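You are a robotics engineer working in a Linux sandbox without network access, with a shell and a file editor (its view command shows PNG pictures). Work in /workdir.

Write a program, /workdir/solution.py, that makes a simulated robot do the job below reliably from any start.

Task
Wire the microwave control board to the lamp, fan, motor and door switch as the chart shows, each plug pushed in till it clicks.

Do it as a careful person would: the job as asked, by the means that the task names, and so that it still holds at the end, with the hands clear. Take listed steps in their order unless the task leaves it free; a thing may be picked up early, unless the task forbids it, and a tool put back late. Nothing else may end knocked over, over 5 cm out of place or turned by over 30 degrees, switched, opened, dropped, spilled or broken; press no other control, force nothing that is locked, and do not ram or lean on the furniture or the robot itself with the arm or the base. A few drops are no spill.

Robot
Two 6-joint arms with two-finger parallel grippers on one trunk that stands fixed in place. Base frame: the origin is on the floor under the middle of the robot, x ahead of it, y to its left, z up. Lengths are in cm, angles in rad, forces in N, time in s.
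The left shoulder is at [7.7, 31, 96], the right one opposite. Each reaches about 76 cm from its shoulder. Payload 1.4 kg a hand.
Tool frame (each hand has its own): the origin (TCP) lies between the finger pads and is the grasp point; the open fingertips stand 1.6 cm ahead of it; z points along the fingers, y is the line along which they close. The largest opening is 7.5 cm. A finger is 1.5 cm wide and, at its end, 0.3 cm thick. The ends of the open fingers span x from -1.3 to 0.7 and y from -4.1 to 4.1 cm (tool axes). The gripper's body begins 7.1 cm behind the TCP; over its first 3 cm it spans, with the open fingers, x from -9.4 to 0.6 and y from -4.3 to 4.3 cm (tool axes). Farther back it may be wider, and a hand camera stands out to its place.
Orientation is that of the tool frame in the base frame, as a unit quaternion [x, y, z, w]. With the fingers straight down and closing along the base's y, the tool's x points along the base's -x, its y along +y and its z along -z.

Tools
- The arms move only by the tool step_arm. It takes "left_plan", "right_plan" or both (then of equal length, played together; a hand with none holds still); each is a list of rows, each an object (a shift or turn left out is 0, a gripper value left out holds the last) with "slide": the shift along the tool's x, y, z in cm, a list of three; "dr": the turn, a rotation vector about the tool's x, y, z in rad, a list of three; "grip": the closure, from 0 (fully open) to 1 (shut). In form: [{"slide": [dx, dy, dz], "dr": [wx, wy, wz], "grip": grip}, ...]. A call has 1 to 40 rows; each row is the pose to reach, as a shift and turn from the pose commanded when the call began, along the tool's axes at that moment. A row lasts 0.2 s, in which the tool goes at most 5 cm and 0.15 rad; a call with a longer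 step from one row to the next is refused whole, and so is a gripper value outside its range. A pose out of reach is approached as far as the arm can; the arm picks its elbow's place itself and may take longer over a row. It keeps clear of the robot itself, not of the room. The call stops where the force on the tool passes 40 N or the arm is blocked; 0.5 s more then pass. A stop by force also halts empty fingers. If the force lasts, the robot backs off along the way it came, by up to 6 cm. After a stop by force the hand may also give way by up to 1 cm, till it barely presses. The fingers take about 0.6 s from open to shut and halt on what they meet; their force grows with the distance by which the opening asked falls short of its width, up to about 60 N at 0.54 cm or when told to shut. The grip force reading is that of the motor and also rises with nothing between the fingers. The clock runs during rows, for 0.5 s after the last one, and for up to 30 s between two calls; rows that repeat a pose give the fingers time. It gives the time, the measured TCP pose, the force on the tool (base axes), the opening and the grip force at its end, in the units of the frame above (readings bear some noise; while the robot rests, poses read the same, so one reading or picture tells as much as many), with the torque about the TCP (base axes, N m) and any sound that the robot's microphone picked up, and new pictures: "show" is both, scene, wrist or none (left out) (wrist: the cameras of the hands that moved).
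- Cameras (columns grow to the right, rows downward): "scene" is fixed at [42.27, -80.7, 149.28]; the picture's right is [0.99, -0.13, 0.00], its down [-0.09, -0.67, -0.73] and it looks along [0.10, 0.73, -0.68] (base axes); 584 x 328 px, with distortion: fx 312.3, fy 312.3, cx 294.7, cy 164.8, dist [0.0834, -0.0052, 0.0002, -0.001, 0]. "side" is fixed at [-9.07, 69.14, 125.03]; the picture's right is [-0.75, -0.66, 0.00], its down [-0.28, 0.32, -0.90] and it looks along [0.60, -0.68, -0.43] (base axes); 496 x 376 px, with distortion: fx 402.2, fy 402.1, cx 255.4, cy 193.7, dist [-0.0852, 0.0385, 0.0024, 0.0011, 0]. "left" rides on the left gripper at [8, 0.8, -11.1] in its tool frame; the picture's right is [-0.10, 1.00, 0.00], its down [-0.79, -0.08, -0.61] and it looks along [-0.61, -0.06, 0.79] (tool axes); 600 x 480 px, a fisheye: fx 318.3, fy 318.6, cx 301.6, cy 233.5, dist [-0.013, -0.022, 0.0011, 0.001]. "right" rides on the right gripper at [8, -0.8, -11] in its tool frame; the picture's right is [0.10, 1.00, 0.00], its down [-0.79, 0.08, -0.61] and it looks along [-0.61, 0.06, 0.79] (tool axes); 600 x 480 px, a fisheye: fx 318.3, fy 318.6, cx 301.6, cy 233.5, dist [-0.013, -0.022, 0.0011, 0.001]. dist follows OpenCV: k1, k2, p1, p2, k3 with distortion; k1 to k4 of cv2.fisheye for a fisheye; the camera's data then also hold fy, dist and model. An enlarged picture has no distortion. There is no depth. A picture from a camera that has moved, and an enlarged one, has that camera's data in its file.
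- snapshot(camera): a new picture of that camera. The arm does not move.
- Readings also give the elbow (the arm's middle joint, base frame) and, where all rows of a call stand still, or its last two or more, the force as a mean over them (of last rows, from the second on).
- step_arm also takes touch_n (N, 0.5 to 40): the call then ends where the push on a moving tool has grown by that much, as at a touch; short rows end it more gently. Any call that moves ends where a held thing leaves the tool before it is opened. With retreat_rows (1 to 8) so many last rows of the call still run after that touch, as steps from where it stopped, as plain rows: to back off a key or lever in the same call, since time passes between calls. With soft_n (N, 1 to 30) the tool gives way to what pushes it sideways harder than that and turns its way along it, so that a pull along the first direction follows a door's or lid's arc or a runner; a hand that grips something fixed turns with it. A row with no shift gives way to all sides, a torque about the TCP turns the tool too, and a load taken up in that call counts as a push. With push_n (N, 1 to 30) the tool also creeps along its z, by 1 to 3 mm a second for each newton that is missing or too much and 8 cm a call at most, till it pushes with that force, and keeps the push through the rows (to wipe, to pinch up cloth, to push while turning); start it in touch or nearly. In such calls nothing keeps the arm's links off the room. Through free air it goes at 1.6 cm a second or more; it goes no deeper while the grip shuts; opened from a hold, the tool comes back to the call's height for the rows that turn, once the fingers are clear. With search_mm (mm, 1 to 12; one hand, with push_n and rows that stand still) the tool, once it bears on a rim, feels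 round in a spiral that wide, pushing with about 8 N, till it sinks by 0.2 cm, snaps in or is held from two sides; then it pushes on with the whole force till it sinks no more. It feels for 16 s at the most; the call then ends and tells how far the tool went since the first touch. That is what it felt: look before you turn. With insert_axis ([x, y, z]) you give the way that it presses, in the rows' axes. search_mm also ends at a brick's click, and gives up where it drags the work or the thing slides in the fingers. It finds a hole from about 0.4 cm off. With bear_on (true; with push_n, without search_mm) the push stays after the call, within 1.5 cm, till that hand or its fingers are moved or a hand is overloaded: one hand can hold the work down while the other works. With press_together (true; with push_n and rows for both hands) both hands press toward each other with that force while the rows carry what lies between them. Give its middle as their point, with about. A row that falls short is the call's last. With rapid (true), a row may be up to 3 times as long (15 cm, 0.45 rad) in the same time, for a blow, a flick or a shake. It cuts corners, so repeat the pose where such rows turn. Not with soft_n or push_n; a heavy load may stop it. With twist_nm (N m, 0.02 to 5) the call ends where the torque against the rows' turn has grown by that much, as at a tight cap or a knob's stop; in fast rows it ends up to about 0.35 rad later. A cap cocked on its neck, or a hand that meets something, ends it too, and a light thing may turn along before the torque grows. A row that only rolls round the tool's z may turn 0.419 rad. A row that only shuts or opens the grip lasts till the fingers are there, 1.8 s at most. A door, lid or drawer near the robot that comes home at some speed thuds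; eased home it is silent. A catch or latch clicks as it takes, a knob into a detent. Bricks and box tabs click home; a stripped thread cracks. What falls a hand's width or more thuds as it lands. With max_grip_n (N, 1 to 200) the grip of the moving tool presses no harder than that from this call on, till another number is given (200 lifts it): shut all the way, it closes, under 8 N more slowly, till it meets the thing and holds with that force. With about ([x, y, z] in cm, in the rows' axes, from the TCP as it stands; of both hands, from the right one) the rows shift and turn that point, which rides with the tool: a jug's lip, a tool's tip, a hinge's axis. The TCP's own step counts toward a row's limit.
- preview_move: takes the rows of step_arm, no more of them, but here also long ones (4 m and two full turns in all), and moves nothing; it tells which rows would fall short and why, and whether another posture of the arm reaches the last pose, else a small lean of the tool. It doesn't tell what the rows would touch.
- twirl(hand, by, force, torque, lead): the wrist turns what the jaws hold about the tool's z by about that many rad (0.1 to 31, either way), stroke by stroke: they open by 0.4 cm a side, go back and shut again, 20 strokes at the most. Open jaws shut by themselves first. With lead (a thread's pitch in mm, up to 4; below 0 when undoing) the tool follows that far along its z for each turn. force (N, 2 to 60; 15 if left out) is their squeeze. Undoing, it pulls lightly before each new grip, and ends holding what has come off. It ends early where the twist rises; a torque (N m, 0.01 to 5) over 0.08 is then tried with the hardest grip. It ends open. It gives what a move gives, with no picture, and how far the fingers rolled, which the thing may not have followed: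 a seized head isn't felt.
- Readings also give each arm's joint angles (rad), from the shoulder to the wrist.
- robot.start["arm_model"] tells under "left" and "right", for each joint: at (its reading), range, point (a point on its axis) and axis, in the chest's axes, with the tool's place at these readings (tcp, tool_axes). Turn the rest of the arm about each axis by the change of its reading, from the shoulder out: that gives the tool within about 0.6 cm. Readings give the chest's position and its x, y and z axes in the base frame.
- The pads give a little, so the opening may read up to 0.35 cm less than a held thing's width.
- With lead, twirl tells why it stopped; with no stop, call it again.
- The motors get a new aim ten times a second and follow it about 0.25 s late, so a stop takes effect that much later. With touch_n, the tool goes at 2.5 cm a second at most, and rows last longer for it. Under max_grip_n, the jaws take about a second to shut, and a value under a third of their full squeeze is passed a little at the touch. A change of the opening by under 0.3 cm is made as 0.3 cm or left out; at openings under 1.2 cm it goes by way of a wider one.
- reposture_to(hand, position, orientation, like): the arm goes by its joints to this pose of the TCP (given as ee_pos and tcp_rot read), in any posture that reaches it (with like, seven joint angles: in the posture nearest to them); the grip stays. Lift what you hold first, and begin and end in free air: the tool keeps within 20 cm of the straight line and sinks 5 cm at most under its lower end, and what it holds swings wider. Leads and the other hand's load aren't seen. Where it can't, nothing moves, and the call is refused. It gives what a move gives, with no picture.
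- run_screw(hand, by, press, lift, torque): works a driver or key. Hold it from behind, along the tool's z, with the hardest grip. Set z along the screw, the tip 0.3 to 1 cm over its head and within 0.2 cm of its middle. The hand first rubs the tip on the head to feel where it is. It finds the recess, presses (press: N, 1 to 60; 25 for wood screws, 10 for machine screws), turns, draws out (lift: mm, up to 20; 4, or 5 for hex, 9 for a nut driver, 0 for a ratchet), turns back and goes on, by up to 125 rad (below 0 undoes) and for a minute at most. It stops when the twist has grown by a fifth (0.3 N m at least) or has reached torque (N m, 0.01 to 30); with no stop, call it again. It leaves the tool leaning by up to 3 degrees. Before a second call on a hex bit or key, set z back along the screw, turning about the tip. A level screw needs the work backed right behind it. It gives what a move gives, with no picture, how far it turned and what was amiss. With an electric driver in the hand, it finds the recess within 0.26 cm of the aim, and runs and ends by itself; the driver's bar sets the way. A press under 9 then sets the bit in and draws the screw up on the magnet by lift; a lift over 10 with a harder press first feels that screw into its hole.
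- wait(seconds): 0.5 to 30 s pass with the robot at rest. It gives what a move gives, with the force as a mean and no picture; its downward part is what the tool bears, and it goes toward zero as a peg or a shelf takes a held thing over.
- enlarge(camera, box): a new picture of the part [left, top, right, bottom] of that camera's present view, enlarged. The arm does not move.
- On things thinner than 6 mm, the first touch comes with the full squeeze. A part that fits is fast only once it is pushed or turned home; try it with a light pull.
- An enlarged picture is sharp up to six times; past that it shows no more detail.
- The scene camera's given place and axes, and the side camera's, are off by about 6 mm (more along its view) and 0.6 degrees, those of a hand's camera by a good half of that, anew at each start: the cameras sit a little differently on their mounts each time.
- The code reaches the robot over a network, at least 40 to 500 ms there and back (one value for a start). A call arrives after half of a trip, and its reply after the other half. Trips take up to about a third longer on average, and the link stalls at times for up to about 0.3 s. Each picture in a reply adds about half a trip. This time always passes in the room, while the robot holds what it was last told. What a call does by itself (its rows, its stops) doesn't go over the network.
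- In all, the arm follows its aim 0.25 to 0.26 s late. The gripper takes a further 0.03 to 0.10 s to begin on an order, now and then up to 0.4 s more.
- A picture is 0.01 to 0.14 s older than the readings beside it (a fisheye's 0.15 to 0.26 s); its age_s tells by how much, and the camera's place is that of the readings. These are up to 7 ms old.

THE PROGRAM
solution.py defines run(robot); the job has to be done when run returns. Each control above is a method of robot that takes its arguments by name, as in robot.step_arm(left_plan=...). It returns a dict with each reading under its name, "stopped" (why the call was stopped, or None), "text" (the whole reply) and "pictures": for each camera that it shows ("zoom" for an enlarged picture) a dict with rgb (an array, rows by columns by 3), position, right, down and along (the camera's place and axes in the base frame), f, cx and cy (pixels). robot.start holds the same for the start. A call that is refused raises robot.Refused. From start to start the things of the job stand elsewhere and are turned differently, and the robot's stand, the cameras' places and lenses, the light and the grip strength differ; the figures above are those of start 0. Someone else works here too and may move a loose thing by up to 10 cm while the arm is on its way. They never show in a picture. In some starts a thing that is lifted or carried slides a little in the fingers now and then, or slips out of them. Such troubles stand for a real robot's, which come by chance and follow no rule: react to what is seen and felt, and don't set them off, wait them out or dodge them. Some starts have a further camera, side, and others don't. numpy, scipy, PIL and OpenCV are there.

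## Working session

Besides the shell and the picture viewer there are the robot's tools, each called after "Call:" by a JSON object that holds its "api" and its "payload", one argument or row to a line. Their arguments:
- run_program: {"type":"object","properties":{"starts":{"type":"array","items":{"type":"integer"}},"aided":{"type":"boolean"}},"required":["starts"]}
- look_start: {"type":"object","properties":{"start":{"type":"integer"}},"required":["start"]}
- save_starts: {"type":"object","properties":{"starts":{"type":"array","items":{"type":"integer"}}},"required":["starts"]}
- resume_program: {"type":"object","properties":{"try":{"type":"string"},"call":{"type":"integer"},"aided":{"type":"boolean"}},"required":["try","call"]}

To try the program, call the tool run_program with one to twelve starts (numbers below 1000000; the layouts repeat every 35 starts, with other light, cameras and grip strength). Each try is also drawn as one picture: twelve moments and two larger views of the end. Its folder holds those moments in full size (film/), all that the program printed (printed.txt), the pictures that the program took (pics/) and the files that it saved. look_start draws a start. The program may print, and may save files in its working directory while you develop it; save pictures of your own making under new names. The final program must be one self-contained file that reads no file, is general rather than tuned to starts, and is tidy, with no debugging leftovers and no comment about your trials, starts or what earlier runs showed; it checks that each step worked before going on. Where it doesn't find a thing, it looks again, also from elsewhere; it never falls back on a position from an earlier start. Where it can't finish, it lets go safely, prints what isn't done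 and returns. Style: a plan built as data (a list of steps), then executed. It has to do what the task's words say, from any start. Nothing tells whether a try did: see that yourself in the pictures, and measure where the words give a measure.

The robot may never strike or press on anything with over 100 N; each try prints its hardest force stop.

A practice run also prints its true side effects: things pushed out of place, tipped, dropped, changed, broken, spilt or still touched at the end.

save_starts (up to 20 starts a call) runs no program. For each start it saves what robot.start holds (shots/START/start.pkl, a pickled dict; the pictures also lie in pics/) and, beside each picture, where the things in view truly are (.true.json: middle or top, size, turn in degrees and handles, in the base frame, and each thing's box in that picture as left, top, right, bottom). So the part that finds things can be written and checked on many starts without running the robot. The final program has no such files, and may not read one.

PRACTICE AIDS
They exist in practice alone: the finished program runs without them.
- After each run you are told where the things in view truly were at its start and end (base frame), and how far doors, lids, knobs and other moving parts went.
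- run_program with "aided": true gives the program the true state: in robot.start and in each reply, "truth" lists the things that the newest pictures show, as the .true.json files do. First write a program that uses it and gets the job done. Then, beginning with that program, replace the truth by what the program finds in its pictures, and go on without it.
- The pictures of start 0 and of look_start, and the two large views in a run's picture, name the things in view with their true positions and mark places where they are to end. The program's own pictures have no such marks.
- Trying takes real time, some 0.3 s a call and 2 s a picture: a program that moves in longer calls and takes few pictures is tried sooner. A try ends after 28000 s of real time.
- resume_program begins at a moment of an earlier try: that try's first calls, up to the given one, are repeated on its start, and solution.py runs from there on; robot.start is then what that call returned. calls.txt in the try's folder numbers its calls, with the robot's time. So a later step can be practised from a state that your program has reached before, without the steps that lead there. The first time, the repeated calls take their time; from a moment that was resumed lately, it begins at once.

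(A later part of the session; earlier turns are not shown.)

```bash
cd /workdir && cat src/b_hand.py src/d_plan.py dbg.py
```

```text
# ---------------------------------------------------------------- the arms

JOINTS = [0, 1, 3, 4, 5, 6]                                    # the six joints among the seven readings
SLACK = np.array([5.5, 20, 11, 12, 9, 8]) / 1000               # how far friction lets each joint trail its aim
STIFFNESS = np.array([80, 75, 75, 15, 15, 15]) * 100.0         # N cm per rad
DOWN = turn(y=np.pi)                                           # fingers down, closing along y
OPEN = 7.5


class Trouble(Exception):
    """A step did not work out."""


def facing(x, y, z, yaw=0.0, pitch=0.0):
    """A tool pose with the fingers down, tilted forward by pitch and turned by yaw."""
    return level(x, y, z, yaw) @ turn(y=-pitch) @ DOWN


class Arm:
    """One arm, led by its joints so that their friction and give can be allowed for."""

    def __init__(self, robot, side):
        self.robot, self.side, self.sign = robot, side, 1 if side == "left" else -1
        model, chest = robot.start["arm_model"][side], np.array([0, 0, robot.start["chest position"][2]])
        self.zero, self.limits = np.array(model["at"])[JOINTS], np.array(model["range"])[JOINTS]
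        self.points, self.axes = np.array(model["point"])[JOINTS] + chest, unit(np.array(model["axis"])[JOINTS])
        self.tool = pose(Rotation.from_matrix(np.array(model["tool_axes"]).T).as_matrix(), model["tcp"] + chest)
        self.tilt, self.rise = np.zeros(3), 0.0                # how the hand truly lies against its readings
        self.aim, self.clicks = self.zero.copy(), 0
        self.read(robot.start)

    def read(self, reply):
        self.reply = reply
        self.clicks += bool(re.search(r"heard:.*(snap|click)", reply["text"]))
        self.width = reply[self.side + "_width"]
        self.force = np.array(reply.get(self.side + "_mean force", reply[self.side + "_contact_force"]))
        q = np.array(reply[self.side + "_joint angles"])[JOINTS]
        T, J = self.forward(q)
        self.reading = pose(T[:3, :3], reply[self.side + "_ee_pos"])
        self.q = q + self.joint_step(J, self.reading, T, 3.0)
        return reply

    def forward(self, q):
        """The tool's pose at these joint angles, and its Jacobian."""
        R, t, axes, points = np.eye(3), np.zeros(3), [], []
        for axis, point, Ri in zip(self.axes, self.points, rot(self.axes * (q - self.zero)[:, None])):
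            axes.append(R @ axis)
            points.append(R @ point + t)
            R, t = R @ Ri, t + R @ (point - Ri @ point)
        T = pose(R, t) @ self.tool
        return T, np.vstack([np.cross(axes, T[:3, 3] - points).T, np.transpose(axes)])

    @staticmethod
    def joint_step(J, goal, T, damping):
        weight = np.array([1, 1, 1, 20, 20, 20.0])
        miss, J = np.r_[goal[:3, 3] - T[:3, 3], rotvec(goal[:3, :3] @ T[:3, :3].T)] * weight, J * weight[:, None]
        return np.linalg.solve(J.T @ J + damping * np.eye(6), J.T @ miss)

    def corrected(self, T, way=1):
        """The true pose for a reading (way 1), or the reading for a true pose (way -1)."""
        azimuth = np.arctan2(T[1, 3] - self.points[0, 1], T[0, 3] - self.points[0, 0])
        return pose(rot(rot([0, 0, azimuth]) @ self.tilt * way) @ T[:3, :3], T[:3, 3] + [0, 0, self.rise * way])

    @property
    def pose(self):
        return self.corrected(self.reading)

    def solve(self, T, q=None, margin=0.03):
        """The joint angles for a tool pose, that far inside the joints' ranges, or None."""
        goal = self.corrected(T, -1)
        if q is None:
            azimuth = np.arctan2(T[1, 3] - self.points[0, 1], T[0, 3] - self.points[0, 0])
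            roll = (azimuth - np.arctan2(-T[0, 1], T[1, 1]) + np.pi) % (2 * np.pi) - np.pi
            q = np.array([azimuth, 0.7, 1.3, 0.8, np.pi / 2, roll])
        low, high = self.limits[:, 0] + margin, self.limits[:, 1] - margin
        low[2] = 0.3 + margin
        for _ in range(30):
            q = np.clip(q, low, high)
            now, J = self.forward(q)
            step = self.joint_step(J, goal, now, 0.2)
            if np.abs(step).max() < 1e-5:
                return q
            q = q + step * min(1.0, 0.4 / np.abs(step).max())
        return None

    def play(self, aims, width=None):
        """Send joint aims as rows, cut to the rows' limits, with the fingers going to that opening."""
        rows, grip = [], {} if width is None else dict(grip=1 - width / OPEN)
        for aim in aims:
            last = rows[-1] if rows else self.aim
            step = untwist(inv(self.forward(last)[0]) @ self.forward(aim)[0])
            count = int(max(norm(step[:3]) / 4.5, norm(step[3:]) / 0.135)) + 1
            rows += [last + (aim - last) * (i + 1) / count for i in range(count)]
        for first in range(0, len(rows), 40):
            origin, part = inv(self.forward(self.aim)[0]), rows[first:first + 40]
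            steps = [untwist(origin @ self.forward(aim)[0]).tolist() for aim in part]
            plan = [dict(slide=s[:3], dr=s[3:], **grip) for s in steps]
            self.read(self.robot.step_arm(**{self.side + "_plan": plan}))
            self.aim = part[-1]
            if self.reply["stopped"]:
                self.aim = self.q.copy()
                break
        return self.reply

    def route(self, goals, stride=3.0):
        """The joint angles along straight ways through the goals, or None where the arm can't follow them."""
        way, last = [self.q], self.pose
        for goal in goals:
            step = untwist(inv(last) @ goal)
            count = int(max(norm(step[:3]) / stride, norm(step[3:]) / (0.04 * stride))) + 1
            for i in range(count):
                way.append(self.solve(blend(last, goal, (i + 1) / count), way[-1]))
                if way[-1] is None:
                    return None
            last = goal
        return way

    def follow(self, way, width=None):
        """Go along joint angles, with each aim ahead by its joint's slack, easing into the last one."""
        way = [*way[:-1], *(way[-1] + (way[-2] - way[-1]) * share for share in (0.4, 0.1, 0))]
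        aims, lead, anchor = [], self.aim - self.q, way[0]
        for q in way[1:]:
            moving = np.abs(q - anchor) > 0.0012
            lead, anchor = np.where(moving, SLACK * np.sign(q - anchor), lead), np.where(moving, q, anchor)
            aims.append(q + lead)
        return self.play(aims + aims[-1:] * 2, width)

    def move(self, *goals, stride=3.0, width=None):
        way = self.route(goals, stride)
        if way is None:
            raise Trouble(f"the {self.side} arm can't reach there")
        if self.follow(way, width)["stopped"]:
            raise Trouble(f"the {self.side} arm was stopped: {self.reply['stopped']}")
        if len(way) > 5: log('   lag', self.side, ((way[-1] - self.q) * 1000).round().astype(int)) #D

    def settle(self, goal, within=0.07, loose=(0, 0, 0), tries=5):
        """Go to a pose and nudge the joints until the readings agree with it, less so along the loose direction.
        Shoulder and elbow move in jerks, so the last bit is left to the other joints."""
        self.move(goal, stride=1.5)
        weigh = np.diag([1, 1, 1, 2.0, 2.0, 2.0])
        weigh[:3, :3] -= 0.7 * np.outer(loose, loose)
        for _ in range(tries):
            now, J = self.pose, weigh @ self.forward(self.q)[1]
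            miss = weigh @ np.r_[goal[:3, 3] - now[:3, 3], rotvec(goal[:3, :3] @ now[:3, :3].T)]
            if norm(miss) < within:
                break
            for used in ([0, 3, 4, 5], [0, 1, 3, 4, 5], [0, 1, 2, 3, 4, 5]):
                step = np.zeros(6)
                step[used] = np.linalg.solve(J[:, used].T @ J[:, used] + 0.05 * np.eye(len(used)), J[:, used].T @ miss)
                if norm(miss - J @ step) < 0.8 * within:
                    break
            way, lead = np.sign(step), self.aim - self.q
            lead = way * np.maximum(0.7 * SLACK + np.abs(step), way * lead + np.minimum(np.abs(step), 0.004))
            self.play([np.where(np.abs(step) * norm(J, axis=0) > 0.25 * within, self.q + lead, self.aim)])
        self.nudges = _ #D

    def push(self, q, forces):
        """From the joint angles q, set the aims so far off that the soft joints press with these forces in turn."""
        leads = np.array(forces) @ self.forward(q)[1][:3] / STIFFNESS
        return self.play(q + leads + 0.8 * np.clip(1.5 * leads, -SLACK, SLACK))

    def grip(self, width):
        return self.play([self.aim] * 3, width)


class Hand(Arm):
    """An arm with its camera."""

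    def __init__(self, robot, side):
        super().__init__(robot, side)
        self.view = View(robot.start["pictures"][side])
        self.mount = inv(self.reading) @ self.view.given

    @property
    def camera(self):
        return self.pose @ self.mount

    @property
    def hidden(self):
        return behind_gripper(self.mount, self.width)

    def look(self):
        self.view = View(self.robot.snapshot(camera=self.side)["pictures"][self.side])
        return self.view

    def zoom(self, points, least=100):
        """An enlarged picture that holds these points (base frame)."""
        uv = self.view.project(apply(inv(self.camera), points))
        half = min(max(least, *np.ptp(uv, axis=0)) / 2, 200)
        middle = np.clip((uv.min(axis=0) + uv.max(axis=0)) / 2, half, self.view.size - half)
        box = np.r_[middle - half, middle + half].round().astype(int).tolist()
        return View(self.robot.enlarge(camera=self.side, box=box)["pictures"]["zoom"], self.view.grey)

    def learn(self, T, height, tilt=1.0):
        """Correct the readings by a thing at T in the camera that is known to lie level at that height."""
        azimuth = np.arctan2(self.reading[1, 3] - self.points[0, 1], self.reading[0, 3] - self.points[0, 0])
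        self.tilt = self.tilt + tilt * rot([0, 0, -azimuth]) @ np.cross((self.camera @ T)[:3, 2], [0, 0, 1])
        self.rise += height - (self.camera @ T)[2, 3]
        return upright(self.camera @ T)

    def calibrate(self):
        """Find where the camera truly sits on the hand from the two open fingertips, seen against the bench."""
        tips = np.array([[0.62, side * (self.width / 2 + 0.13), 1.6] for side in (-1, 1)])
        view = self.zoom(apply(self.pose, np.r_[tips + [0, -0.8, 0], tips + [0, 0.8, 0]]))
        rays = []
        for u, v in view.project(apply(inv(self.mount), tips)).astype(int):
            top, left = max(v - 55, 0), max(u - 45, 0)
            patch = view.tone[top:v + 55, left:u + 45]
            low, high = np.percentile(patch[..., 0], (3, 60))
            dark = (patch[..., 0] < (low + high) / 2) & (norm(patch[..., 1:], axis=2) < 0.25)
            _, labels, stats, _ = cv2.connectedComponentsWithStats(dark.astype(np.uint8))
            if high - low < 0.15 or len(stats) < 2:
                return False
            rows, columns = np.nonzero(labels == 1 + stats[1:, cv2.CC_STAT_AREA].argmax())
            rays.append(view.ray([left + columns[rows <= rows.min() + 4].mean(), top + rows.min()]))
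        rays = np.array(rays) @ self.mount[:3, :3].T
        across = [np.eye(3) - np.outer(ray, ray) for ray in rays]
        eye = np.linalg.solve(sum(across), sum(A @ tip for A, tip in zip(across, tips)))
        log(self.side, 'mount', self.mount[:3, 3], eye) #D
        if norm(eye - self.mount[:3, 3]) > 1.3:
            return False
        self.mount[:3, 3] = eye
        return True


# ---------------------------------------------------------------- the plan

# Each harness on the chart, with the socket of its part and its socket on the board.
CHART = dict(yellow=(0, 3), blue=(1, 4), red=(6, 2), green=(7, 5))
SURVEY = [(name, dict(side=side)) for side in ("right", "left") for name in ("prepare", "look_over")]


def wiring_plan(job):
    """The steps that wire the board. The side whose hand has the longer way goes first, while the bench in front
    of the rig is free, and on each side the nearer harness."""
    first = "right" if job.rig[1, 3] > 0 else "left"
    found = {colour: job.found.get(colour, (99, "left" if CHART[colour][0] < 4 else "right")) for colour in CHART}
    order = sorted(CHART, key=lambda colour: (found[colour][1] != first, found[colour][0]))
    return [("connect", dict(colour=colour, socket=socket, side=found[colour][1]))
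            for colour in order for socket in CHART[colour]] + [("park", {})]


def execute(job, steps):
    for name, arguments in steps:
        try:
            getattr(job, name)(**arguments)
        except Trouble as trouble:
            print("not done:", trouble)


def run(robot):
    job = Wiring(robot)
    execute(job, SURVEY)
    execute(job, wiring_plan(job))


# ================= debug harness
import pickle, time, os, builtins, traceback
np.set_printoptions(suppress=True, precision=2, linewidth=200, legacy='1.25')
LOG = open('log.txt', 'w'); CALLS = [0]; ROBOT = [None]
def log(*a): LOG.write(f'{CALLS[0]:4d} ' + ' '.join(map(str, a)) + '\n'); LOG.flush()
TROUBLES = [0, 3]; MAXCALLS = [700]
class Abort(Exception): pass
def print(*a):
    log('!!', *a); builtins.print(*[str(x)[:90] for x in a]); TROUBLES[0] += 1
    if TROUBLES[0] > TROUBLES[1]: raise Abort
def show(T): return np.r_[T[:3, 3], np.degrees(rotvec(T[:3, :3])).round(1)]
def flat(T): return np.r_[T[:2, 3], np.degrees(heading(T)).round(1)]
def heard(r): return ' '.join(l for l in r['text'].splitlines() if l.startswith('heard'))
def dbg(view, items, tag, hidden=None):
    im = view.rgb[:, :, ::-1].copy()
    for k, (model, T) in enumerate(items):
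        for u in view.project(apply(T, model.outline(T, hidden if k == 0 else None, view)[0])):
            cv2.circle(im, tuple(np.round(u).astype(int)), 1, (255, 0, 255) if k == 0 else (255, 255, 0), -1)
    cv2.imwrite(f'd{CALLS[0]:03d}_{tag}.jpg', im)
def truth(job, socket):
    t = ROBOT[0].last.get('truth')
    if not t: return ''
    t = t['things'] if isinstance(t, dict) else t
    rig = [e for e in t if 'rig' in e['name']]
    if not rig: return ''
    R = level(*rig[0]['centre'][:2], 74, np.radians(rig[0]['yaw'] + 90))
    pl = [apply(inv(R), e['centre']) - [FACE - TIP, SOCKETS[socket], HOLE] for e in t if e['name'] == job.colour + ' harness plug']
    return f"TRUE {flat(R)} {min(pl, key=norm) if pl else ''}"
class Spy:
    time = 0
    def __init__(s, robot): s.robot, s.start, s.Refused, s.last = robot, robot.start, robot.Refused, robot.start
    def __getattr__(s, name):
        def call(**kw):
            if CALLS[0] > MAXCALLS[0] or os.path.exists('/workdir/STOP'): raise Abort
            s.last = r = getattr(s.robot, name)(**kw); CALLS[0] += 1; s.time = r.get('time_s', s.time)
            if r.get('stopped') or (heard(r) and 'snap' not in heard(r)): log('** ', name, r.get('stopped'), heard(r))
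            if name in ('snapshot', 'enlarge') and JOB[0] is not None:
                j = JOB[0]; h = j.hand
                SHOTS[CALLS[0]] = dict(side=h.side, camera=h.camera, mount=h.mount.copy(), width=h.width, rig=j.rig, held=j.held, seated=dict(j.seated), colour=j.colour, grey=h.view.grey)
            return r
        return call
JOB = [None]; SHOTS = {}
def save(job, tag):
    robot = job.hands['left'].robot
    state = {k: v for k, v in job.__dict__.items() if k not in ('hands', 'hand', 'robot')}
    hands = {s: {k: v for k, v in h.__dict__.items() if k not in ('robot', 'reply', 'view')} for s, h in job.hands.items()}
    pickle.dump((state, hands, job.hand and job.hand.side), open(f'state_{CALLS[0]:03d}_{tag}.pkl', 'wb'))
def restore(robot, path):
    state, hands, side = pickle.load(open(path, 'rb'))
    job = Wiring.__new__(Wiring); job.__dict__.update(state); job.hands = {}
    for s, d in hands.items():
        h = job.hands[s] = Hand.__new__(Hand); h.__dict__.update(d); h.robot = robot
    job.hand = job.hands.get(side); job.robot = robot
    for h in job.hands.values(): h.look()
    return job
_connect, _init = Wiring.connect, Wiring.__init__
def connect(self, *a, **k):
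    log('==== connect', a or k, round(ROBOT[0].time), 'cpu', round(time.process_time()), time.strftime('%H:%M:%S')); save(self, 'connect')
    try: return _connect(self, *a, **k)
    finally: pickle.dump(SHOTS, open('shots.pkl', 'wb'))
def init(self, robot): _init(self, robot); JOB[0] = self
Wiring.connect, Wiring.__init__ = connect, init
_run = run
def run(robot):
    ROBOT[0] = Spy(robot)
    try: (globals().get('experiment') or _run)(ROBOT[0])
    except Abort: builtins.print('aborted')
    except Exception: log(traceback.format_exc()); raise
    finally:
        pickle.dump(SHOTS, open('shots.pkl', 'wb'))
        log('END', JOB[0] and JOB[0].seated, round(ROBOT[0].time), 'cpu', round(time.process_time()), time.strftime('%H:%M:%S'))
        builtins.print('seated', JOB[0] and sorted(JOB[0].seated), 'calls', CALLS[0])
```

```bash
cd /workdir && sed -n 1,400p src/c_job.py
```

```text
# ---------------------------------------------------------------- looking

LYING = TABLE + 0.655                              # height of the middle of a plug on the bench
HOME = 0.75                                        # how deep a plug's nose goes into its socket
RIG_LOOKOUTS = ((40, 12, 93, 0, 0.45), (42, 4, 98, 0, 0.35), (38, 20, 97, -0.3, 0.4), (36, 8, 90, 0, 0.5))
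LOOKOUTS = ((44, 34, 97, 0, 0.35), (36, 24, 95, 0, 0), (50, 44, 95, 0.1, 0.5), (38, 4, 95, 0, 0.1),
            (52, 24, 95, -0.1, 0.3), (36, 48, 95, 0, 0))


def around(plug, margin=0.0):
    """The corners of a box round a plug."""
    return apply(plug, block((-2.9 - margin, 2.3 + margin), both(1.5 + margin), both(1)))


class Bench:
    """What the hand at work has seen of the rig and the harnesses."""

    def __init__(self, robot):
        self.hands = {side: Hand(robot, side) for side in ("left", "right")}
        self.hand = None                           # the hand at work
        self.rig = None
        self.colour = None                         # of the harness being worked on
        self.held = None                           # the pose of its plug in the tool frame
        self.seated = {}                           # the colour in each wired socket
        self.found = {}                            # how far ahead and on which side each harness lay at first
        self.spots = np.zeros((0, 3))              # where loose plugs of any colour lie

    def mouth(self, socket):
        """The pose of a plug whose nose just touches that socket."""
        return self.rig @ shift(FACE - TIP, SOCKETS[socket], HOLE)

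    def hidden(self, X):
        """Which points in the camera's frame lie behind the gripper or behind a held or seated plug."""
        plugs = [inv(self.hand.camera) @ self.mouth(socket) @ shift(HOME) for socket in self.seated]
        plugs += [] if self.held is None else [inv(self.hand.mount) @ self.held]
        return np.any([self.hand.hidden(X), *(PLUG_HULL.covers(T, X) for T in plugs)], axis=0)

    def in_the_open(self, places):
        """Which places are on the bench, with nothing known between them and the camera."""
        back = inv(self.hand.camera)
        X = apply(back, places)
        return ((places[:, 0] > 26) & (places[:, 0] < 82) & (np.abs(places[:, 1]) < 66)
                & ~self.hidden(X) & ~RIG.covers(back @ self.rig, X))

    def see_rig(self):
        """Take a picture and find the rig in it afresh. Tells whether it was seen."""
        hand, found = self.hand, (None, 0.0)
        view = hand.look()
        if self.rig is not None:
            T = best_pose(RIG, view, [inv(hand.camera) @ self.rig], 0.08, self.hidden)[0]
            found = fit([(RIG, view)], T, (2, 2, 2, 0.1, 0.1, 0.1), self.hidden, reaches=(7, 5, 4, 3, 2))
        first = found[1] #D
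        if found[1] < 0.6:
            found = max(found, find_rig(view, hand.camera, self.hidden), key=lambda item: item[1])
        if found[1] < 0.45 or (hand.camera @ found[0])[2, 2] < 0.98:
            log('  no rig', round(first, 2), round(found[1], 2)) #D
            return False
        self.rig = hand.learn(found[0], TABLE)
        log('  rig', flat(self.rig), round(first, 2), round(found[1], 2), np.degrees(hand.tilt[:2]), round(hand.rise, 2)) #D
        return True

    def spots_of(self, colour):
        spots = np.reshape(thick_spots(self.hand.view, self.hand.camera, colour, LYING), (-1, 3))
        return spots[self.in_the_open(spots)]

    def see_plugs(self):
        """The poses of the harness's plugs that lie on the bench in the newest picture."""
        hand, plugs = self.hand, []
        self.spots = np.concatenate([self.spots_of(colour) for colour in COLOURS])
        for spot in self.spots_of(self.colour)[:4]:
            view = hand.zoom(around(level(*spot)))
            T, merit = find_plug(view, hand.camera, self.colour, spot, hand.hidden)
            log('  spot', spot, round(merit, 2), show(hand.camera @ T) if merit else '') #D
            if merit > 0.5:
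                seen = hand.camera @ T
                plug = level(*on_plane(hand.camera, unit(T[:3, 3]), LYING), heading(seen))
                if all(apart(plug, other) > 1.2 for other in plugs):
                    plugs.append(plug if abs(seen[2, 2]) > 0.7 else plug @ turn(x=np.pi / 2))
            if len(plugs) == 2 - list(self.seated.values()).count(self.colour):
                break
        return plugs

    def see_lead(self, view, colour):
        """The places on the bench of the pixels of that colour."""
        v, u = np.nonzero(view.mask(colour))
        places = on_plane(self.hand.camera, view.ray(np.c_[u, v][::1 + len(u) // 8000]), TABLE + 0.2)
        return places[self.in_the_open(places)]

    def see_plug(self, plug, sway, spread, view=None):
        """Find a plug near that pose in an enlarged picture. Gives its pose in the camera, or None."""
        hand, model = self.hand, PLUGS[self.colour]
        view = view or hand.zoom(around(plug, 10 * sway - 0.2))
        T = best_pose(model, view, [inv(hand.camera) @ plug], sway, hand.hidden, 8)[0]
        T, merit = fit([(model, view)], T, spread, hand.hidden)
        self.merit = round(merit, 2); dbg(view, [(model, T)], 'plug', hand.hidden) if merit < 0.7 else 0 #D
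        return T if merit > 0.5 else None

    def see_held(self, view=None):
        """Find how the plug lies in the fingers now."""
        hand = self.hand
        T = self.see_plug(hand.pose @ self.held, 0.03, (0.3, 0.3, 0.3, 0.02, 0.05, 0.02), view)
        if T is None or not 1.0 < hand.width < 1.75:
            raise Trouble("the plug is not well between the fingers")
        self.held = hand.mount @ T

    def nose(self, socket):
        """Where the held plug is, from the place where it would just touch that socket."""
        return (inv(self.mouth(socket)) @ self.hand.pose @ self.held)[:3, 3]

    def see_nose(self, socket, known=None):
        """See the held plug and the socket in one enlarged picture. Their range comes from a wide picture as well,
        or from knowing that one coordinate of the nose is zero: x when it touches, z when it is in the hole."""
        hand = self.hand
        if known is None and not self.see_rig():
            raise Trouble("the rig is out of sight")
        view = hand.zoom(np.r_[around(hand.pose @ self.held), apply(self.mouth(socket), [[3, -2, 1], [3, 2, 1]])])
        self.see_held(view)
        T = inv(hand.camera) @ self.rig
        if known is None:
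            T, merit = fit([(RIG, hand.view), (RIG_CLOSE, view)], T, (2, 2, 2, 0.1, 0.1, 0.1), self.hidden, reaches=(3, 2, 2))
        else:
            T = best_pose(RIG_CLOSE, view, [T], 0.04, self.hidden, 6)[0]
            T, merit = fit([(RIG_CLOSE, view)], T, (0.3, 0.3, 0.3, 0.002, 0.002, 0.002), self.hidden)
        dbg(view, [(RIG_CLOSE, T), (PLUGS[self.colour], inv(hand.mount) @ self.held)], 'sock', self.hidden) #D
        if known is not None and merit < 0.4:
            return self.see_nose(socket)
        self.rig = hand.learn(T, TABLE)
        free = self.nose(socket) #D
        if known is not None:
            ray = np.array([TIP, 0, 0]) - (inv(self.mouth(socket)) @ hand.camera)[:3, 3]
            self.rig = hand.learn(T @ shift(*ray * self.nose(socket)[known] / ray[known]), TABLE, 0)
        log('  nose', known, show(inv(self.mouth(socket)) @ hand.pose @ self.held), round(free[0], 2), round(merit, 2), self.merit, 'held', show(hold(self.pitch) @ self.held)[[0, 2, 4]], 'rig', flat(self.rig), truth(self, socket)) #D
        return self.nose(socket)


# ---------------------------------------------------------------- handling

PITCHES = (0.44, 0.52, 0.6, 0.68)                  # forward tilts of the fingers, the best first
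CARRY = HOLE + 2.7                                 # a plug is carried this high over the bench
GAPE = 3.2                                         # the opening with which the fingers come down round a plug
PARK = (28, 45, 97, 0, 0)


def hold(pitch):
    """The tool's pose in the frame of a plug, with the fingertips on the ribs of its body."""
    return shift(-0.85, 0, -0.3) @ turn(y=-pitch) @ DOWN @ shift(-0.65, 0, -1.6)


def pinch(pitch):
    """The tool's pose in the frame of a stretch of lead, with the fingertips on the bench."""
    return shift(0.85, 0, 0.1) @ hold(pitch)


def other_side(side):
    return "right" if side == "left" else "left"


def hand_balls(sign):
    """The fingers and the camera as balls (x, y, z, radius) in the tool frame."""
    finger = ((0.25, 0.15, 1.2, 0.4), (0, 0.3, 0, 0.6), (-1, 0.3, 0, 0.5), (-0.3, 0.7, -2.5, 1.1), (-3, 0.7, -2.5, 1),
              (-1, 1.2, -5, 1.7), (-5, 1.2, -5, 1.7))
    return np.array([(x, side * (GAPE / 2 + y), z, r) for side in (-1, 1) for x, y, z, r in finger]
                    + [(8.8, 0.9 * sign, -12.1, 2.3), (5, 0, -12.1, 1)])


class Wiring(Bench):
    """The steps of the job."""

    def use(self, hand):
        if self.hand not in (None, hand):
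            self.park()
        self.hand = hand

    def go(self, x, y, z, yaw, pitch):
        """Take the open hand to a place on its own side, well above the bench."""
        hand = self.hand
        rise = [shift(z=86 - hand.pose[2, 3]) @ hand.pose] if hand.pose[2, 3] < 85 else []
        hand.move(*rise, facing(x, y * hand.sign, z, yaw * hand.sign, pitch), stride=4.0, width=OPEN)

    def park(self):
        self.go(*PARK)

    def prepare(self, side):
        """Calibrate a hand's camera on its fingertips and its readings on the rig."""
        self.use(self.hands[side])
        for y in (14, 24, 6):
            self.go(34, y, 85, 0, 0)
            self.hand.look()
            if self.hand.calibrate():
                break
        for lookout in RIG_LOOKOUTS:
            self.go(*lookout)
            if self.see_rig():
                return
        raise Trouble(f"the {side} hand doesn't find the rig")

    def look_over(self, side):
        """Note how far ahead the harnesses lie on that side."""
        self.use(self.hands[side])
        self.go(*LOOKOUTS[0])
        self.see_rig()
        for colour in COLOURS:
            for x, y, _ in self.spots_of(colour)[:2]:
                self.found.setdefault(colour, (x, side if y * self.hand.sign > 0 else other_side(side)))

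    # -------- choosing

    def reaches(self, hand, tool):
        q = hand.solve(tool, margin=0.1)
        return q is not None and q[2] > 0.5

    def clear(self, hand, tool, own=None):
        """Whether the hand at this pose keeps off the rig and off all plugs but its own."""
        balls = hand_balls(hand.sign)
        centres, radii = apply(tool, balls[:, :3]), balls[:, 3]
        plugs = [spot for spot in self.spots if own is None or norm(spot - own[:3, 3]) > 1.4]
        plugs += [(self.mouth(socket) @ shift(x))[:3, 3] for socket in self.seated for x in (0, -2)]
        return ((RIG.distance(apply(inv(self.rig), centres)) - radii).min() > 0.4
                and all((norm(centres - plug, axis=1) - radii).min() > 0.9 for plug in plugs))

    def hands_for(self, thing):
        return sorted(self.hands.values(), key=lambda hand: -hand.sign * thing[1, 3])

    def grasp_for(self, plug, socket=None, pitches=PITCHES):
        """A hand and a pitch with which a plug can be picked up, and also put into the socket; or None."""
        for pitch in pitches:
            for hand in self.hands_for(plug):
                tool = upright(plug) @ hold(pitch)
                if (self.clear(hand, tool, plug) and self.reaches(hand, tool)
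                        and (socket is None or self.reaches(hand, self.mouth(socket) @ shift(1.5) @ hold(pitch)))):
                    return hand, pitch
        return None

    def pinch_for(self, stretches, plug):
        """A hand, a pose on the lead near the plug and a pitch with which the lead can be pinched; or None."""
        options = [(abs(apart(stretch, plug @ shift(-6))) + 8 * abs(yaw) + 10 * pitch, stretch @ turn(z=yaw), pitch)
                   for stretch in stretches for yaw in (0, -0.3, 0.3, -0.6, 0.6) for pitch in (0.3, *PITCHES)]
        for _, place, pitch in sorted(options, key=lambda option: option[0]):
            hand = self.hands_for(place)[0]
            if self.clear(hand, place @ pinch(pitch)) and self.reaches(hand, shift(1) @ place @ pinch(pitch)):
                return hand, place, pitch
        return None

    def free_place(self, plug, socket, tail):
        """A clear place on the bench, with room for that much lead behind it, to which the hand at work can bring
        a plug and from which it can be put into the socket."""
        others = [self.see_lead(self.hand.view, colour)[::5] for colour in COLOURS if colour != self.colour]
        others = np.concatenate([*others, [[0, 0, 0]]])
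        anchors = [self.mouth(k) for k, colour in self.seated.items() if colour == self.colour]
        options = []
        for x in np.arange(35 + tail, 60, 2.0):
            for y in np.arange(-50, 51, 2.0):
                place = level(x, y, LYING, heading(self.rig))
                line = apply(place, [[along, 0, 0] for along in np.linspace(2, -tail, 6)])
                if RIG.distance(apply(inv(self.rig), line)).min() > 4 and all(apart(place, a) < 24 for a in anchors):
                    room = norm(others[:, None] - line[:3], axis=2).min()
                    options.append((apart(place, plug) + apart(place, self.mouth(socket)) - 4 * min(room, 4), place))
        for _, place in sorted(options, key=lambda option: option[0]):
            if self.reaches(self.hand, place @ hold(0.44)) and self.grasp_for(place @ shift(2), socket, PITCHES[:2]):
                return place
        raise Trouble("there is no free place for the plug")

    # -------- moving plugs

    def survey(self, side):
        """Look for the harness's loose plugs from one place after another."""
        for name, lookout in [(name, lookout) for name in (side, other_side(side)) for lookout in LOOKOUTS]:
            self.use(self.hands[name])
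            self.go(*lookout)
            self.see_rig()
            plugs = self.see_plugs()
            if plugs:
                return plugs
        raise Trouble(f"no loose {self.colour} plug is in sight")

    def pick(self, plug, pitch):
        """Come down on a plug by sight, take it and see how it lies in the fingers."""
        hand, roll = self.hand, inv(upright(plug)) @ plug
        self.pitch = pitch #D
        hand.move(shift(z=9) @ upright(plug) @ hold(pitch), width=GAPE)
        for up, sway in ((4, 0.1), (1.2, 0.05), (0, 0.04), (0, 0.04), (0, 0.04)):
            hand.settle(shift(z=up) @ upright(plug) @ hold(pitch), 0.3 if up else 0.12)
            T = self.see_plug(plug, sway, (1, 1, 1, 0.03, 0.03, 0.1))
            if T is None:
                raise Trouble("the plug isn't where it was")
            plug = hand.learn(T, plug[2, 3], 0) @ roll
            miss = hold(pitch) @ inv(hand.pose) @ upright(plug)
            log('  down', up, flat(plug), 'miss', show(miss), self.merit, hand.nudges) #D
            if not up and (np.abs(miss[:3, 3]) < (0.25, 0.4, 0.17)).all():
                break
        hand.grip(0)
        self.held = inv(hand.pose) @ plug
        hand.move(shift(z=2) @ hand.pose)
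        self.see_held()
        log('  held', show(hold(pitch) @ self.held), hand.width, self.merit) #D

    def detour(self, start, end):
        """Level poses, at the height of the end, that lead from start to end round the rig's corner."""
        a, b = inv(self.rig) @ start, inv(self.rig) @ end
        out = np.sign(a[1, 3]) * max(abs(a[1, 3]), 30)
        corners = [(9, out)] if a[0, 3] > 9 and abs(a[1, 3]) < 30 else []
        if a[0, 3] > FACE - 3 and abs(b[1, 3]) < 27:
            corners += [(FACE - 5, out)]
        return [self.rig @ shift(x, y, b[2, 3]) for x, y in corners] + [end]

    def carry(self, goal):
        """Take the held plug round the rig to a pose."""
        hand = self.hand
        start = hand.pose @ self.held
        lifted = shift(z=goal[2, 3] - start[2, 3]) @ start
        hand.move(*(plug @ inv(self.held) for plug in [lifted, *self.detour(lifted, goal)]))
        self.see_held()

    def let_go(self):
        hand = self.hand
        hand.play([hand.q] * 2)
        hand.grip(2.6)
        self.held = None
        hand.move(shift(z=5) @ hand.pose, stride=1.5)

    def lay(self, place):
        """Put the held plug down."""
        self.carry(shift(z=CARRY - 0.655) @ place)
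        self.hand.settle(place @ inv(self.held), 0.2)
        self.let_go()

    def drag(self, plug, socket):
        """Pinch the lead near a plug that can't be picked up, and draw the plug to a better place."""
        hand = self.hand
        view = hand.zoom(around(plug @ shift(-5), 6))
        choice = self.pinch_for(thin_stretches(self.see_lead(view, self.colour)), plug)
        if choice is None:
            raise Trouble(f"the {self.colour} harness is out of reach")
        hand, place, pitch = choice
        tail = min(apart(place, plug), 14)
        goal = self.free_place(plug, socket, tail)
        log('  drag', hand.side, flat(place), pitch, 'to', flat(goal), round(tail, 1)) #D
        self.use(hand)
        hand.move(shift(z=9) @ place @ pinch(pitch), width=2.4)
        for up in (3.5, 1.2):
            hand.settle(shift(z=up) @ place @ pinch(pitch), 0.25)
            stretches = thin_stretches(self.see_lead(hand.zoom(around(place, 1)), self.colour))
            nearest = min(stretches, key=lambda stretch: apart(stretch, place), default=None)
            if nearest is None or apart(nearest, place) > 2:
                raise Trouble("the lead isn't where it was")
            place = level(*(nearest @ shift((inv(nearest) @ place)[0, 3]))[:3, 3], heading(place))
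            log('  lead', up, flat(place)) #D
        hand.move(shift(z=-0.7) @ place @ pinch(pitch), stride=0.7)
        hand.grip(0)
        log('  pinched', hand.width, show(inv(place @ pinch(pitch)) @ hand.pose), hand.force) #D
        lifted = shift(z=1.5) @ place
        way = self.detour(lifted, shift(z=1.05) @ goal @ shift(6 - tail)) + [shift(z=1.05) @ goal @ shift(-tail)]
        hand.move(*(stretch @ pinch(pitch) for stretch in [lifted, *way]), stride=1.5)
        log('  dragged', hand.width, show(inv(way[-1] @ pinch(pitch)) @ hand.pose), hand.force); hand.look() #D
        self.let_go()

    # -------- plugging in

    def press_home(self, socket, q):
        """Push the plug in by short, ever firmer pulses till it clicks; bearing down keeps the rig from sliding."""
        hand, axis, clicks = self.hand, self.rig[:3, 0], self.hand.clicks
        for forward in (12, 25, 28, 31, 34, 37, 40):
            down = forward * (0.35 + abs(SOCKETS[socket]) / 70)
            force = forward * axis - (0, 0, down)
            reply = hand.push(q, [0.6 * force, force, force, 0.6 * force, 6 * axis])
            log('  pulse', forward, round(down), reply['stopped'] or '', heard(reply), show(inv(self.mouth(socket)) @ hand.pose @ self.held)) #D
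            if hand.clicks > clicks:
                return True
            (depth, aside, _), q = self.see_nose(socket, 2), hand.q
            if depth < -0.2 or abs(aside) > 0.2:
                return False
        depth, *aside = self.see_nose(socket)
        return depth > HOME - 0.25 and norm(aside) < 0.25

    def insert(self, socket):
        """Set the nose on the socket again and again till it is seen to stand in the hole, then push it home."""
        hand, offset = self.hand, np.array([0, 0.0])
        self.carry(self.mouth(socket) @ shift(-4.5, 0, CARRY - HOLE))
        for gap in (1.3, 0.5):
            self.see_nose(socket)
            hand.settle(self.mouth(socket) @ shift(-gap) @ inv(self.held), 0.2 * gap, self.rig[:3, 0])
        self.see_nose(socket)
        for _ in range(10):
            axis = self.rig[:3, 0]
            hand.settle(self.mouth(socket) @ shift(-0.2, *offset) @ inv(self.held), 0.07, axis)
            q = hand.q
            log(' peck', offset, hand.nudges, self.nose(socket)) #D
            hand.push(q, [force * axis for force in (1, 1, 2, 2, 4, 4)])
            miss = self.see_nose(socket, 0)[1:] - (0, 0.04)
            if (np.abs(miss) < 0.11).all() and self.press_home(socket, q):
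                self.see_nose(socket, 2) #D
                self.seated[socket] = self.colour
                return self.let_go()
            hand.push(hand.q, [2 * axis, 0 * axis])
            hand.move(self.mouth(socket) @ shift(-0.6, *offset) @ inv(self.held), stride=0.4)
            offset = np.clip(offset - 0.4 * miss, -0.4, 0.4)
        raise Trouble("the plug doesn't go in")
```

```bash
cd /workdir && sed -n 400,440p src/c_job.py; cat lg.sh ins.sh off.py; ls runs | tail -8
```

```text
    def recover(self):
        """Put down what the hand holds and raise it."""
        hand = self.hand
        if self.held is not None and hand.width > 0.9:
            plug = hand.pose @ self.held @ shift(-3)
            hand.move(plug @ inv(self.held), level(*plug[:2, 3], LYING + 0.2, heading(plug)) @ inv(self.held), stride=1.5)
        if hand.pose[2, 3] < 84:
            self.let_go()
        self.held = None

    def connect(self, colour, socket, side):
        """Put a loose plug of that colour into that socket, first moving it to where a hand can do so."""
        self.colour = colour
        for _ in range(8):
            try:
                plugs = sorted(self.survey(side), key=lambda plug: apart(plug, self.mouth(socket)))
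                ready = [(plug, self.grasp_for(plug, socket)) for plug in plugs if plug[2, 2] > 0.5]
                ready = [(plug, *grasp) for plug, grasp in ready if grasp]
                loose = [(plug, *grasp) for plug in plugs if (grasp := self.grasp_for(plug))]
                if ready or loose:
                    plug, hand, pitch = min(ready or loose, key=lambda option: option[2])
                    log(' take', hand.side, flat(plug), pitch, 'ready' if ready else 'to move') #D
                    place = None if ready else self.free_place(plug, socket, 3)
                    self.use(hand)
                    self.pick(plug, pitch)
                    if ready:
                        return self.insert(socket)
                    self.lay(place)
                else:
                    self.drag(plugs[0], socket)
            except Trouble as trouble:
                print(f"{colour} plug: {trouble}; trying again")
                self.recover()
        raise Trouble(f"the {colour} plug is not in")
#!/bin/bash
# lg.sh RUN : short log
for d in /workdir/runs/$1*; do echo "## $d"; grep '====\|!!\|\*\*\| take \| drag\|pinched\|END\|no rig\|Error\|  lay' $d/log.txt | cut -c1-150 | sed "s/'colour': //;s/'socket': //;s/'side': //"; echo "pecks $(grep -c ' peck' $d/log.txt) pulses $(grep -c ' pulse' $d/log.txt) snaps $(grep ' pulse.*snap' $d/log.txt | awk '{printf $3" "}')"; done
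#!/bin/bash
# ins.sh DIR FROM TO : compact insertion log
awk -v a=$2 -v b=$3 '$1>=a && $1<=b' /workdir/runs/$1/log.txt | grep -v ' lag \|   rig ' | sed -E 's/ +/ /g; s/\[ /[/g; s/ \]/]/g; s/rig \[[^]]*\] //; s/\. / /g; s/\.\]/]/g' | cut -c1-170
# offline helpers
import pickle, json, glob, re, sys, os
src=''.join(open(f).read() for f in sorted(glob.glob('/workdir/src/[a-d]_*.py')))
exec('\n'.join(l for l in src.split('\n') if not l.endswith('#D')))
np.set_printoptions(suppress=True,precision=2,linewidth=200,legacy='1.25')
def show(T): return np.r_[T[:3,3],np.degrees(rotvec(T[:3,:3])).round(1)]
def flat(T): return np.r_[T[:2, 3], np.degrees(heading(T)).round(1)]
def rundir(r): return glob.glob(f'/workdir/runs/{r:03d}_*')[0] if isinstance(r,int) else r
def pic(r,n,grey=None):
    files=sorted([f for f in glob.glob(f'{rundir(r)}/pics/*.png') if not os.path.basename(f).startswith('000')],key=lambda f:int(os.path.basename(f).split('_')[0]))
    keys=sorted(shots(r)); f=files[keys.index(n)+len(files)-len(keys)]
    d=json.load(open(f[:-4]+'.json')); d['rgb']=cv2.imread(f)[:,:,::-1].copy()
    return View(d,grey)
import functools
@functools.cache
def shots(r): return pickle.load(open(rundir(r)+'/shots.pkl','rb'))
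def bench(r,n,S=None):
    s=(S or shots(r))[n]; j=Wiring.__new__(Wiring); h=Hand.__new__(Hand)
    h.side=s['side']; h.sign=1 if s['side']=='left' else -1; h.mount=s['mount']; h.width=s['width']; h.tilt=np.zeros(3); h.rise=0.; h.points=np.array([[7.7,31*h.sign,96]]); h.reading=s['camera']@inv(s['mount'])
    j.hand=h; j.rig=s['rig']; j.held=s['held']; j.seated=s['seated']; j.colour=s['colour']
    v=pic(r,n); 
    if v.lens is None: v=pic(r,n,s['grey'])
    h.view=v
    return j,v
def draw(view,items,hidden=None):
    im=view.rgb[:,:,::-1].copy()
    for k,(model,T) in enumerate(items):
        for u in view.project(apply(T,model.outline(T,hidden if k==0 else None,view)[0])):
            cv2.circle(im,tuple(np.round(u).astype(int)),1,(255,0,255) if k==0 else (255,255,0),-1)
    return im
016_start0
017_start0
018_start0
019_start0
020_start0
021_start14
021_start28
021_start5
```

```bash
cd /workdir && ./lg.sh 021; ls runs/021_start28 | head -30; ls runs/021_start28/film
```

```text
## /workdir/runs/021_start14
  15 ==== connect {'red', 6, 'right'} 23 cpu 3 12:46:37
  20  take right [ 52.14 -28.65   3.  ] 0.44 ready
  59 ==== connect {'red', 2, 'right'} 79 cpu 5 12:48:43
  62  take right [ 52.35 -33.59 -31.1 ] 0.44 ready
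 117 ==== connect {'green', 7, 'right'} 156 cpu 7 12:51:13
 122   drag right [ 46.67 -12.74  19.3 ] 0.3 to [ 45.84 -18.     5.9 ] 6.8
 131   pinched 1.29 [-0.21 -0.3  -0.41  0.4   0.1  -1.  ] [-3.12 -0.72  9.63]
 132 **  step_arm None heard: pop
 132   dragged 1.29 [-0.18  0.23  0.18 -0.5  -0.6  -0.1 ] [ 3.76  1.3  -2.23]
 140  take right [ 46.51 -17.96  -4.  ] 0.44 to move
 157 !! green plug: the right arm can't reach there; trying again
 157 !! not done: the right arm can't reach there
 157 ==== connect {'green', 5, 'right'} 211 cpu 10 12:53:06
 161  take right [ 46.64 -17.39  -2.6 ] 0.44 to move
 176 !! green plug: the right arm can't reach there; trying again
 176 !! not done: the right arm can't reach there
 176 END {6: 'red', 2: 'red'} 235 cpu 11 12:53:43
pecks 4 pulses 4 snaps 25 25 
## /workdir/runs/021_start28
  15 ==== connect {'red', 6, 'right'} 21 cpu 2 12:46:38
  20  take right [ 47.24 -27.19 -34.8 ] 0.44 ready
  78 ==== connect {'red', 2, 'right'} 91 cpu 4 12:49:01
  81  take right [ 44.58 -30.85 -77.1 ] 0.44 to move
  93 !! red plug: the plug is not well between the fingers; trying again
 100  take left [43.28 -9.05 -2.1 ] 0.44 ready
 137 ==== connect {'green', 7, 'right'} 169 cpu 7 12:51:16
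 142  take right [ 47.91 -17.89 -37.1 ] 0.44 ready
 181 ==== connect {'green', 5, 'right'} 219 cpu 9 12:53:02
 184  take right [ 45.09 -21.97 -37.3 ] 0.52 ready
 239 ==== connect {'yellow', 0, 'left'} 283 cpu 11 12:55:39
 244  take left [ 44.63  39.24 -10.1 ] 0.44 ready
 290 ==== connect {'yellow', 3, 'left'} 338 cpu 14 12:57:37
 293  take left [45.53 44.05  8.1 ] 0.44 ready
 431 !! yellow plug: the plug doesn't go in; trying again
 443   drag left [ 46.64  10.39 -35.9 ] 0.3 to [44.63 18.    7.6 ] 5.6
 447 !! yellow plug: the lead isn't where it was; trying again
 458   drag left [ 46.71  10.22 -34.7 ] 0.3 to [44.48 16.    7.6 ] 5.5
 461 !! yellow plug: the lead isn't where it was; trying again
 461 END {6: 'red', 2: 'red', 7: 'green', 5: 'green', 0: 'yellow'} 543 cpu 22 13:04:22
pecks 19 pulses 23 snaps 31 25 34 25 28 
## /workdir/runs/021_start5
  15 ==== connect {'green', 7, 'right'} 26 cpu 3 12:46:40
  20  take right [ 62.06 -20.18 -18.8 ] 0.44 ready
  78 ==== connect {'green', 5, 'right'} 112 cpu 6 12:49:11
  81  take right [ 60.44 -24.65 -37.2 ] 0.44 ready
 189 ==== connect {'red', 6, 'right'} 262 cpu 12 12:54:40
 193  take right [ 70.87 -39.17 -24.7 ] 0.68 ready
 270 ==== connect {'red', 2, 'right'} 371 cpu 16 12:58:29
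 273  take right [ 64.86 -26.43 -32.2 ] 0.44 to move
 273 !! red plug: the right arm can't reach there; trying again
 276  take right [ 64.9  -26.43 -32.1 ] 0.44 to move
 276 !! red plug: the right arm can't reach there; trying again
 279  take right [ 64.79 -26.39 -31.9 ] 0.44 to move
 279 !! red plug: the right arm can't reach there; trying again
 282  take right [ 64.88 -26.16 -31.8 ] 0.44 to move
 282 !! red plug: the right arm can't reach there; trying again
 282 END {7: 'green', 5: 'green', 6: 'red'} 389 cpu 25 12:58:59
pecks 15 pulses 20 snaps 28 28 
calls.txt
d036_sock.jpg
d039_plug.jpg
d039_sock.jpg
d042_sock.jpg
d050_sock.jpg
d060_sock.jpg
d067_sock.jpg
d069_sock.jpg
d071_sock.jpg
d073_sock.jpg
d075_sock.jpg
d093_plug.jpg
d116_sock.jpg
d119_plug.jpg
d119_sock.jpg
d125_sock.jpg
d130_sock.jpg
d132_sock.jpg
d134_sock.jpg
d156_sock.jpg
d159_sock.jpg
d163_sock.jpg
d168_sock.jpg
d170_sock.jpg
d172_sock.jpg
d174_sock.jpg
d176_sock.jpg
d178_sock.jpg
d199_sock.jpg
00_0s.png
01_24s.png
02_54s.png
03_75s.png
04_101s.png
05_133s.png
06_175s.png
07_222s.png
08_275s.png
09_340s.png
10_447s.png
11_543s.png
```

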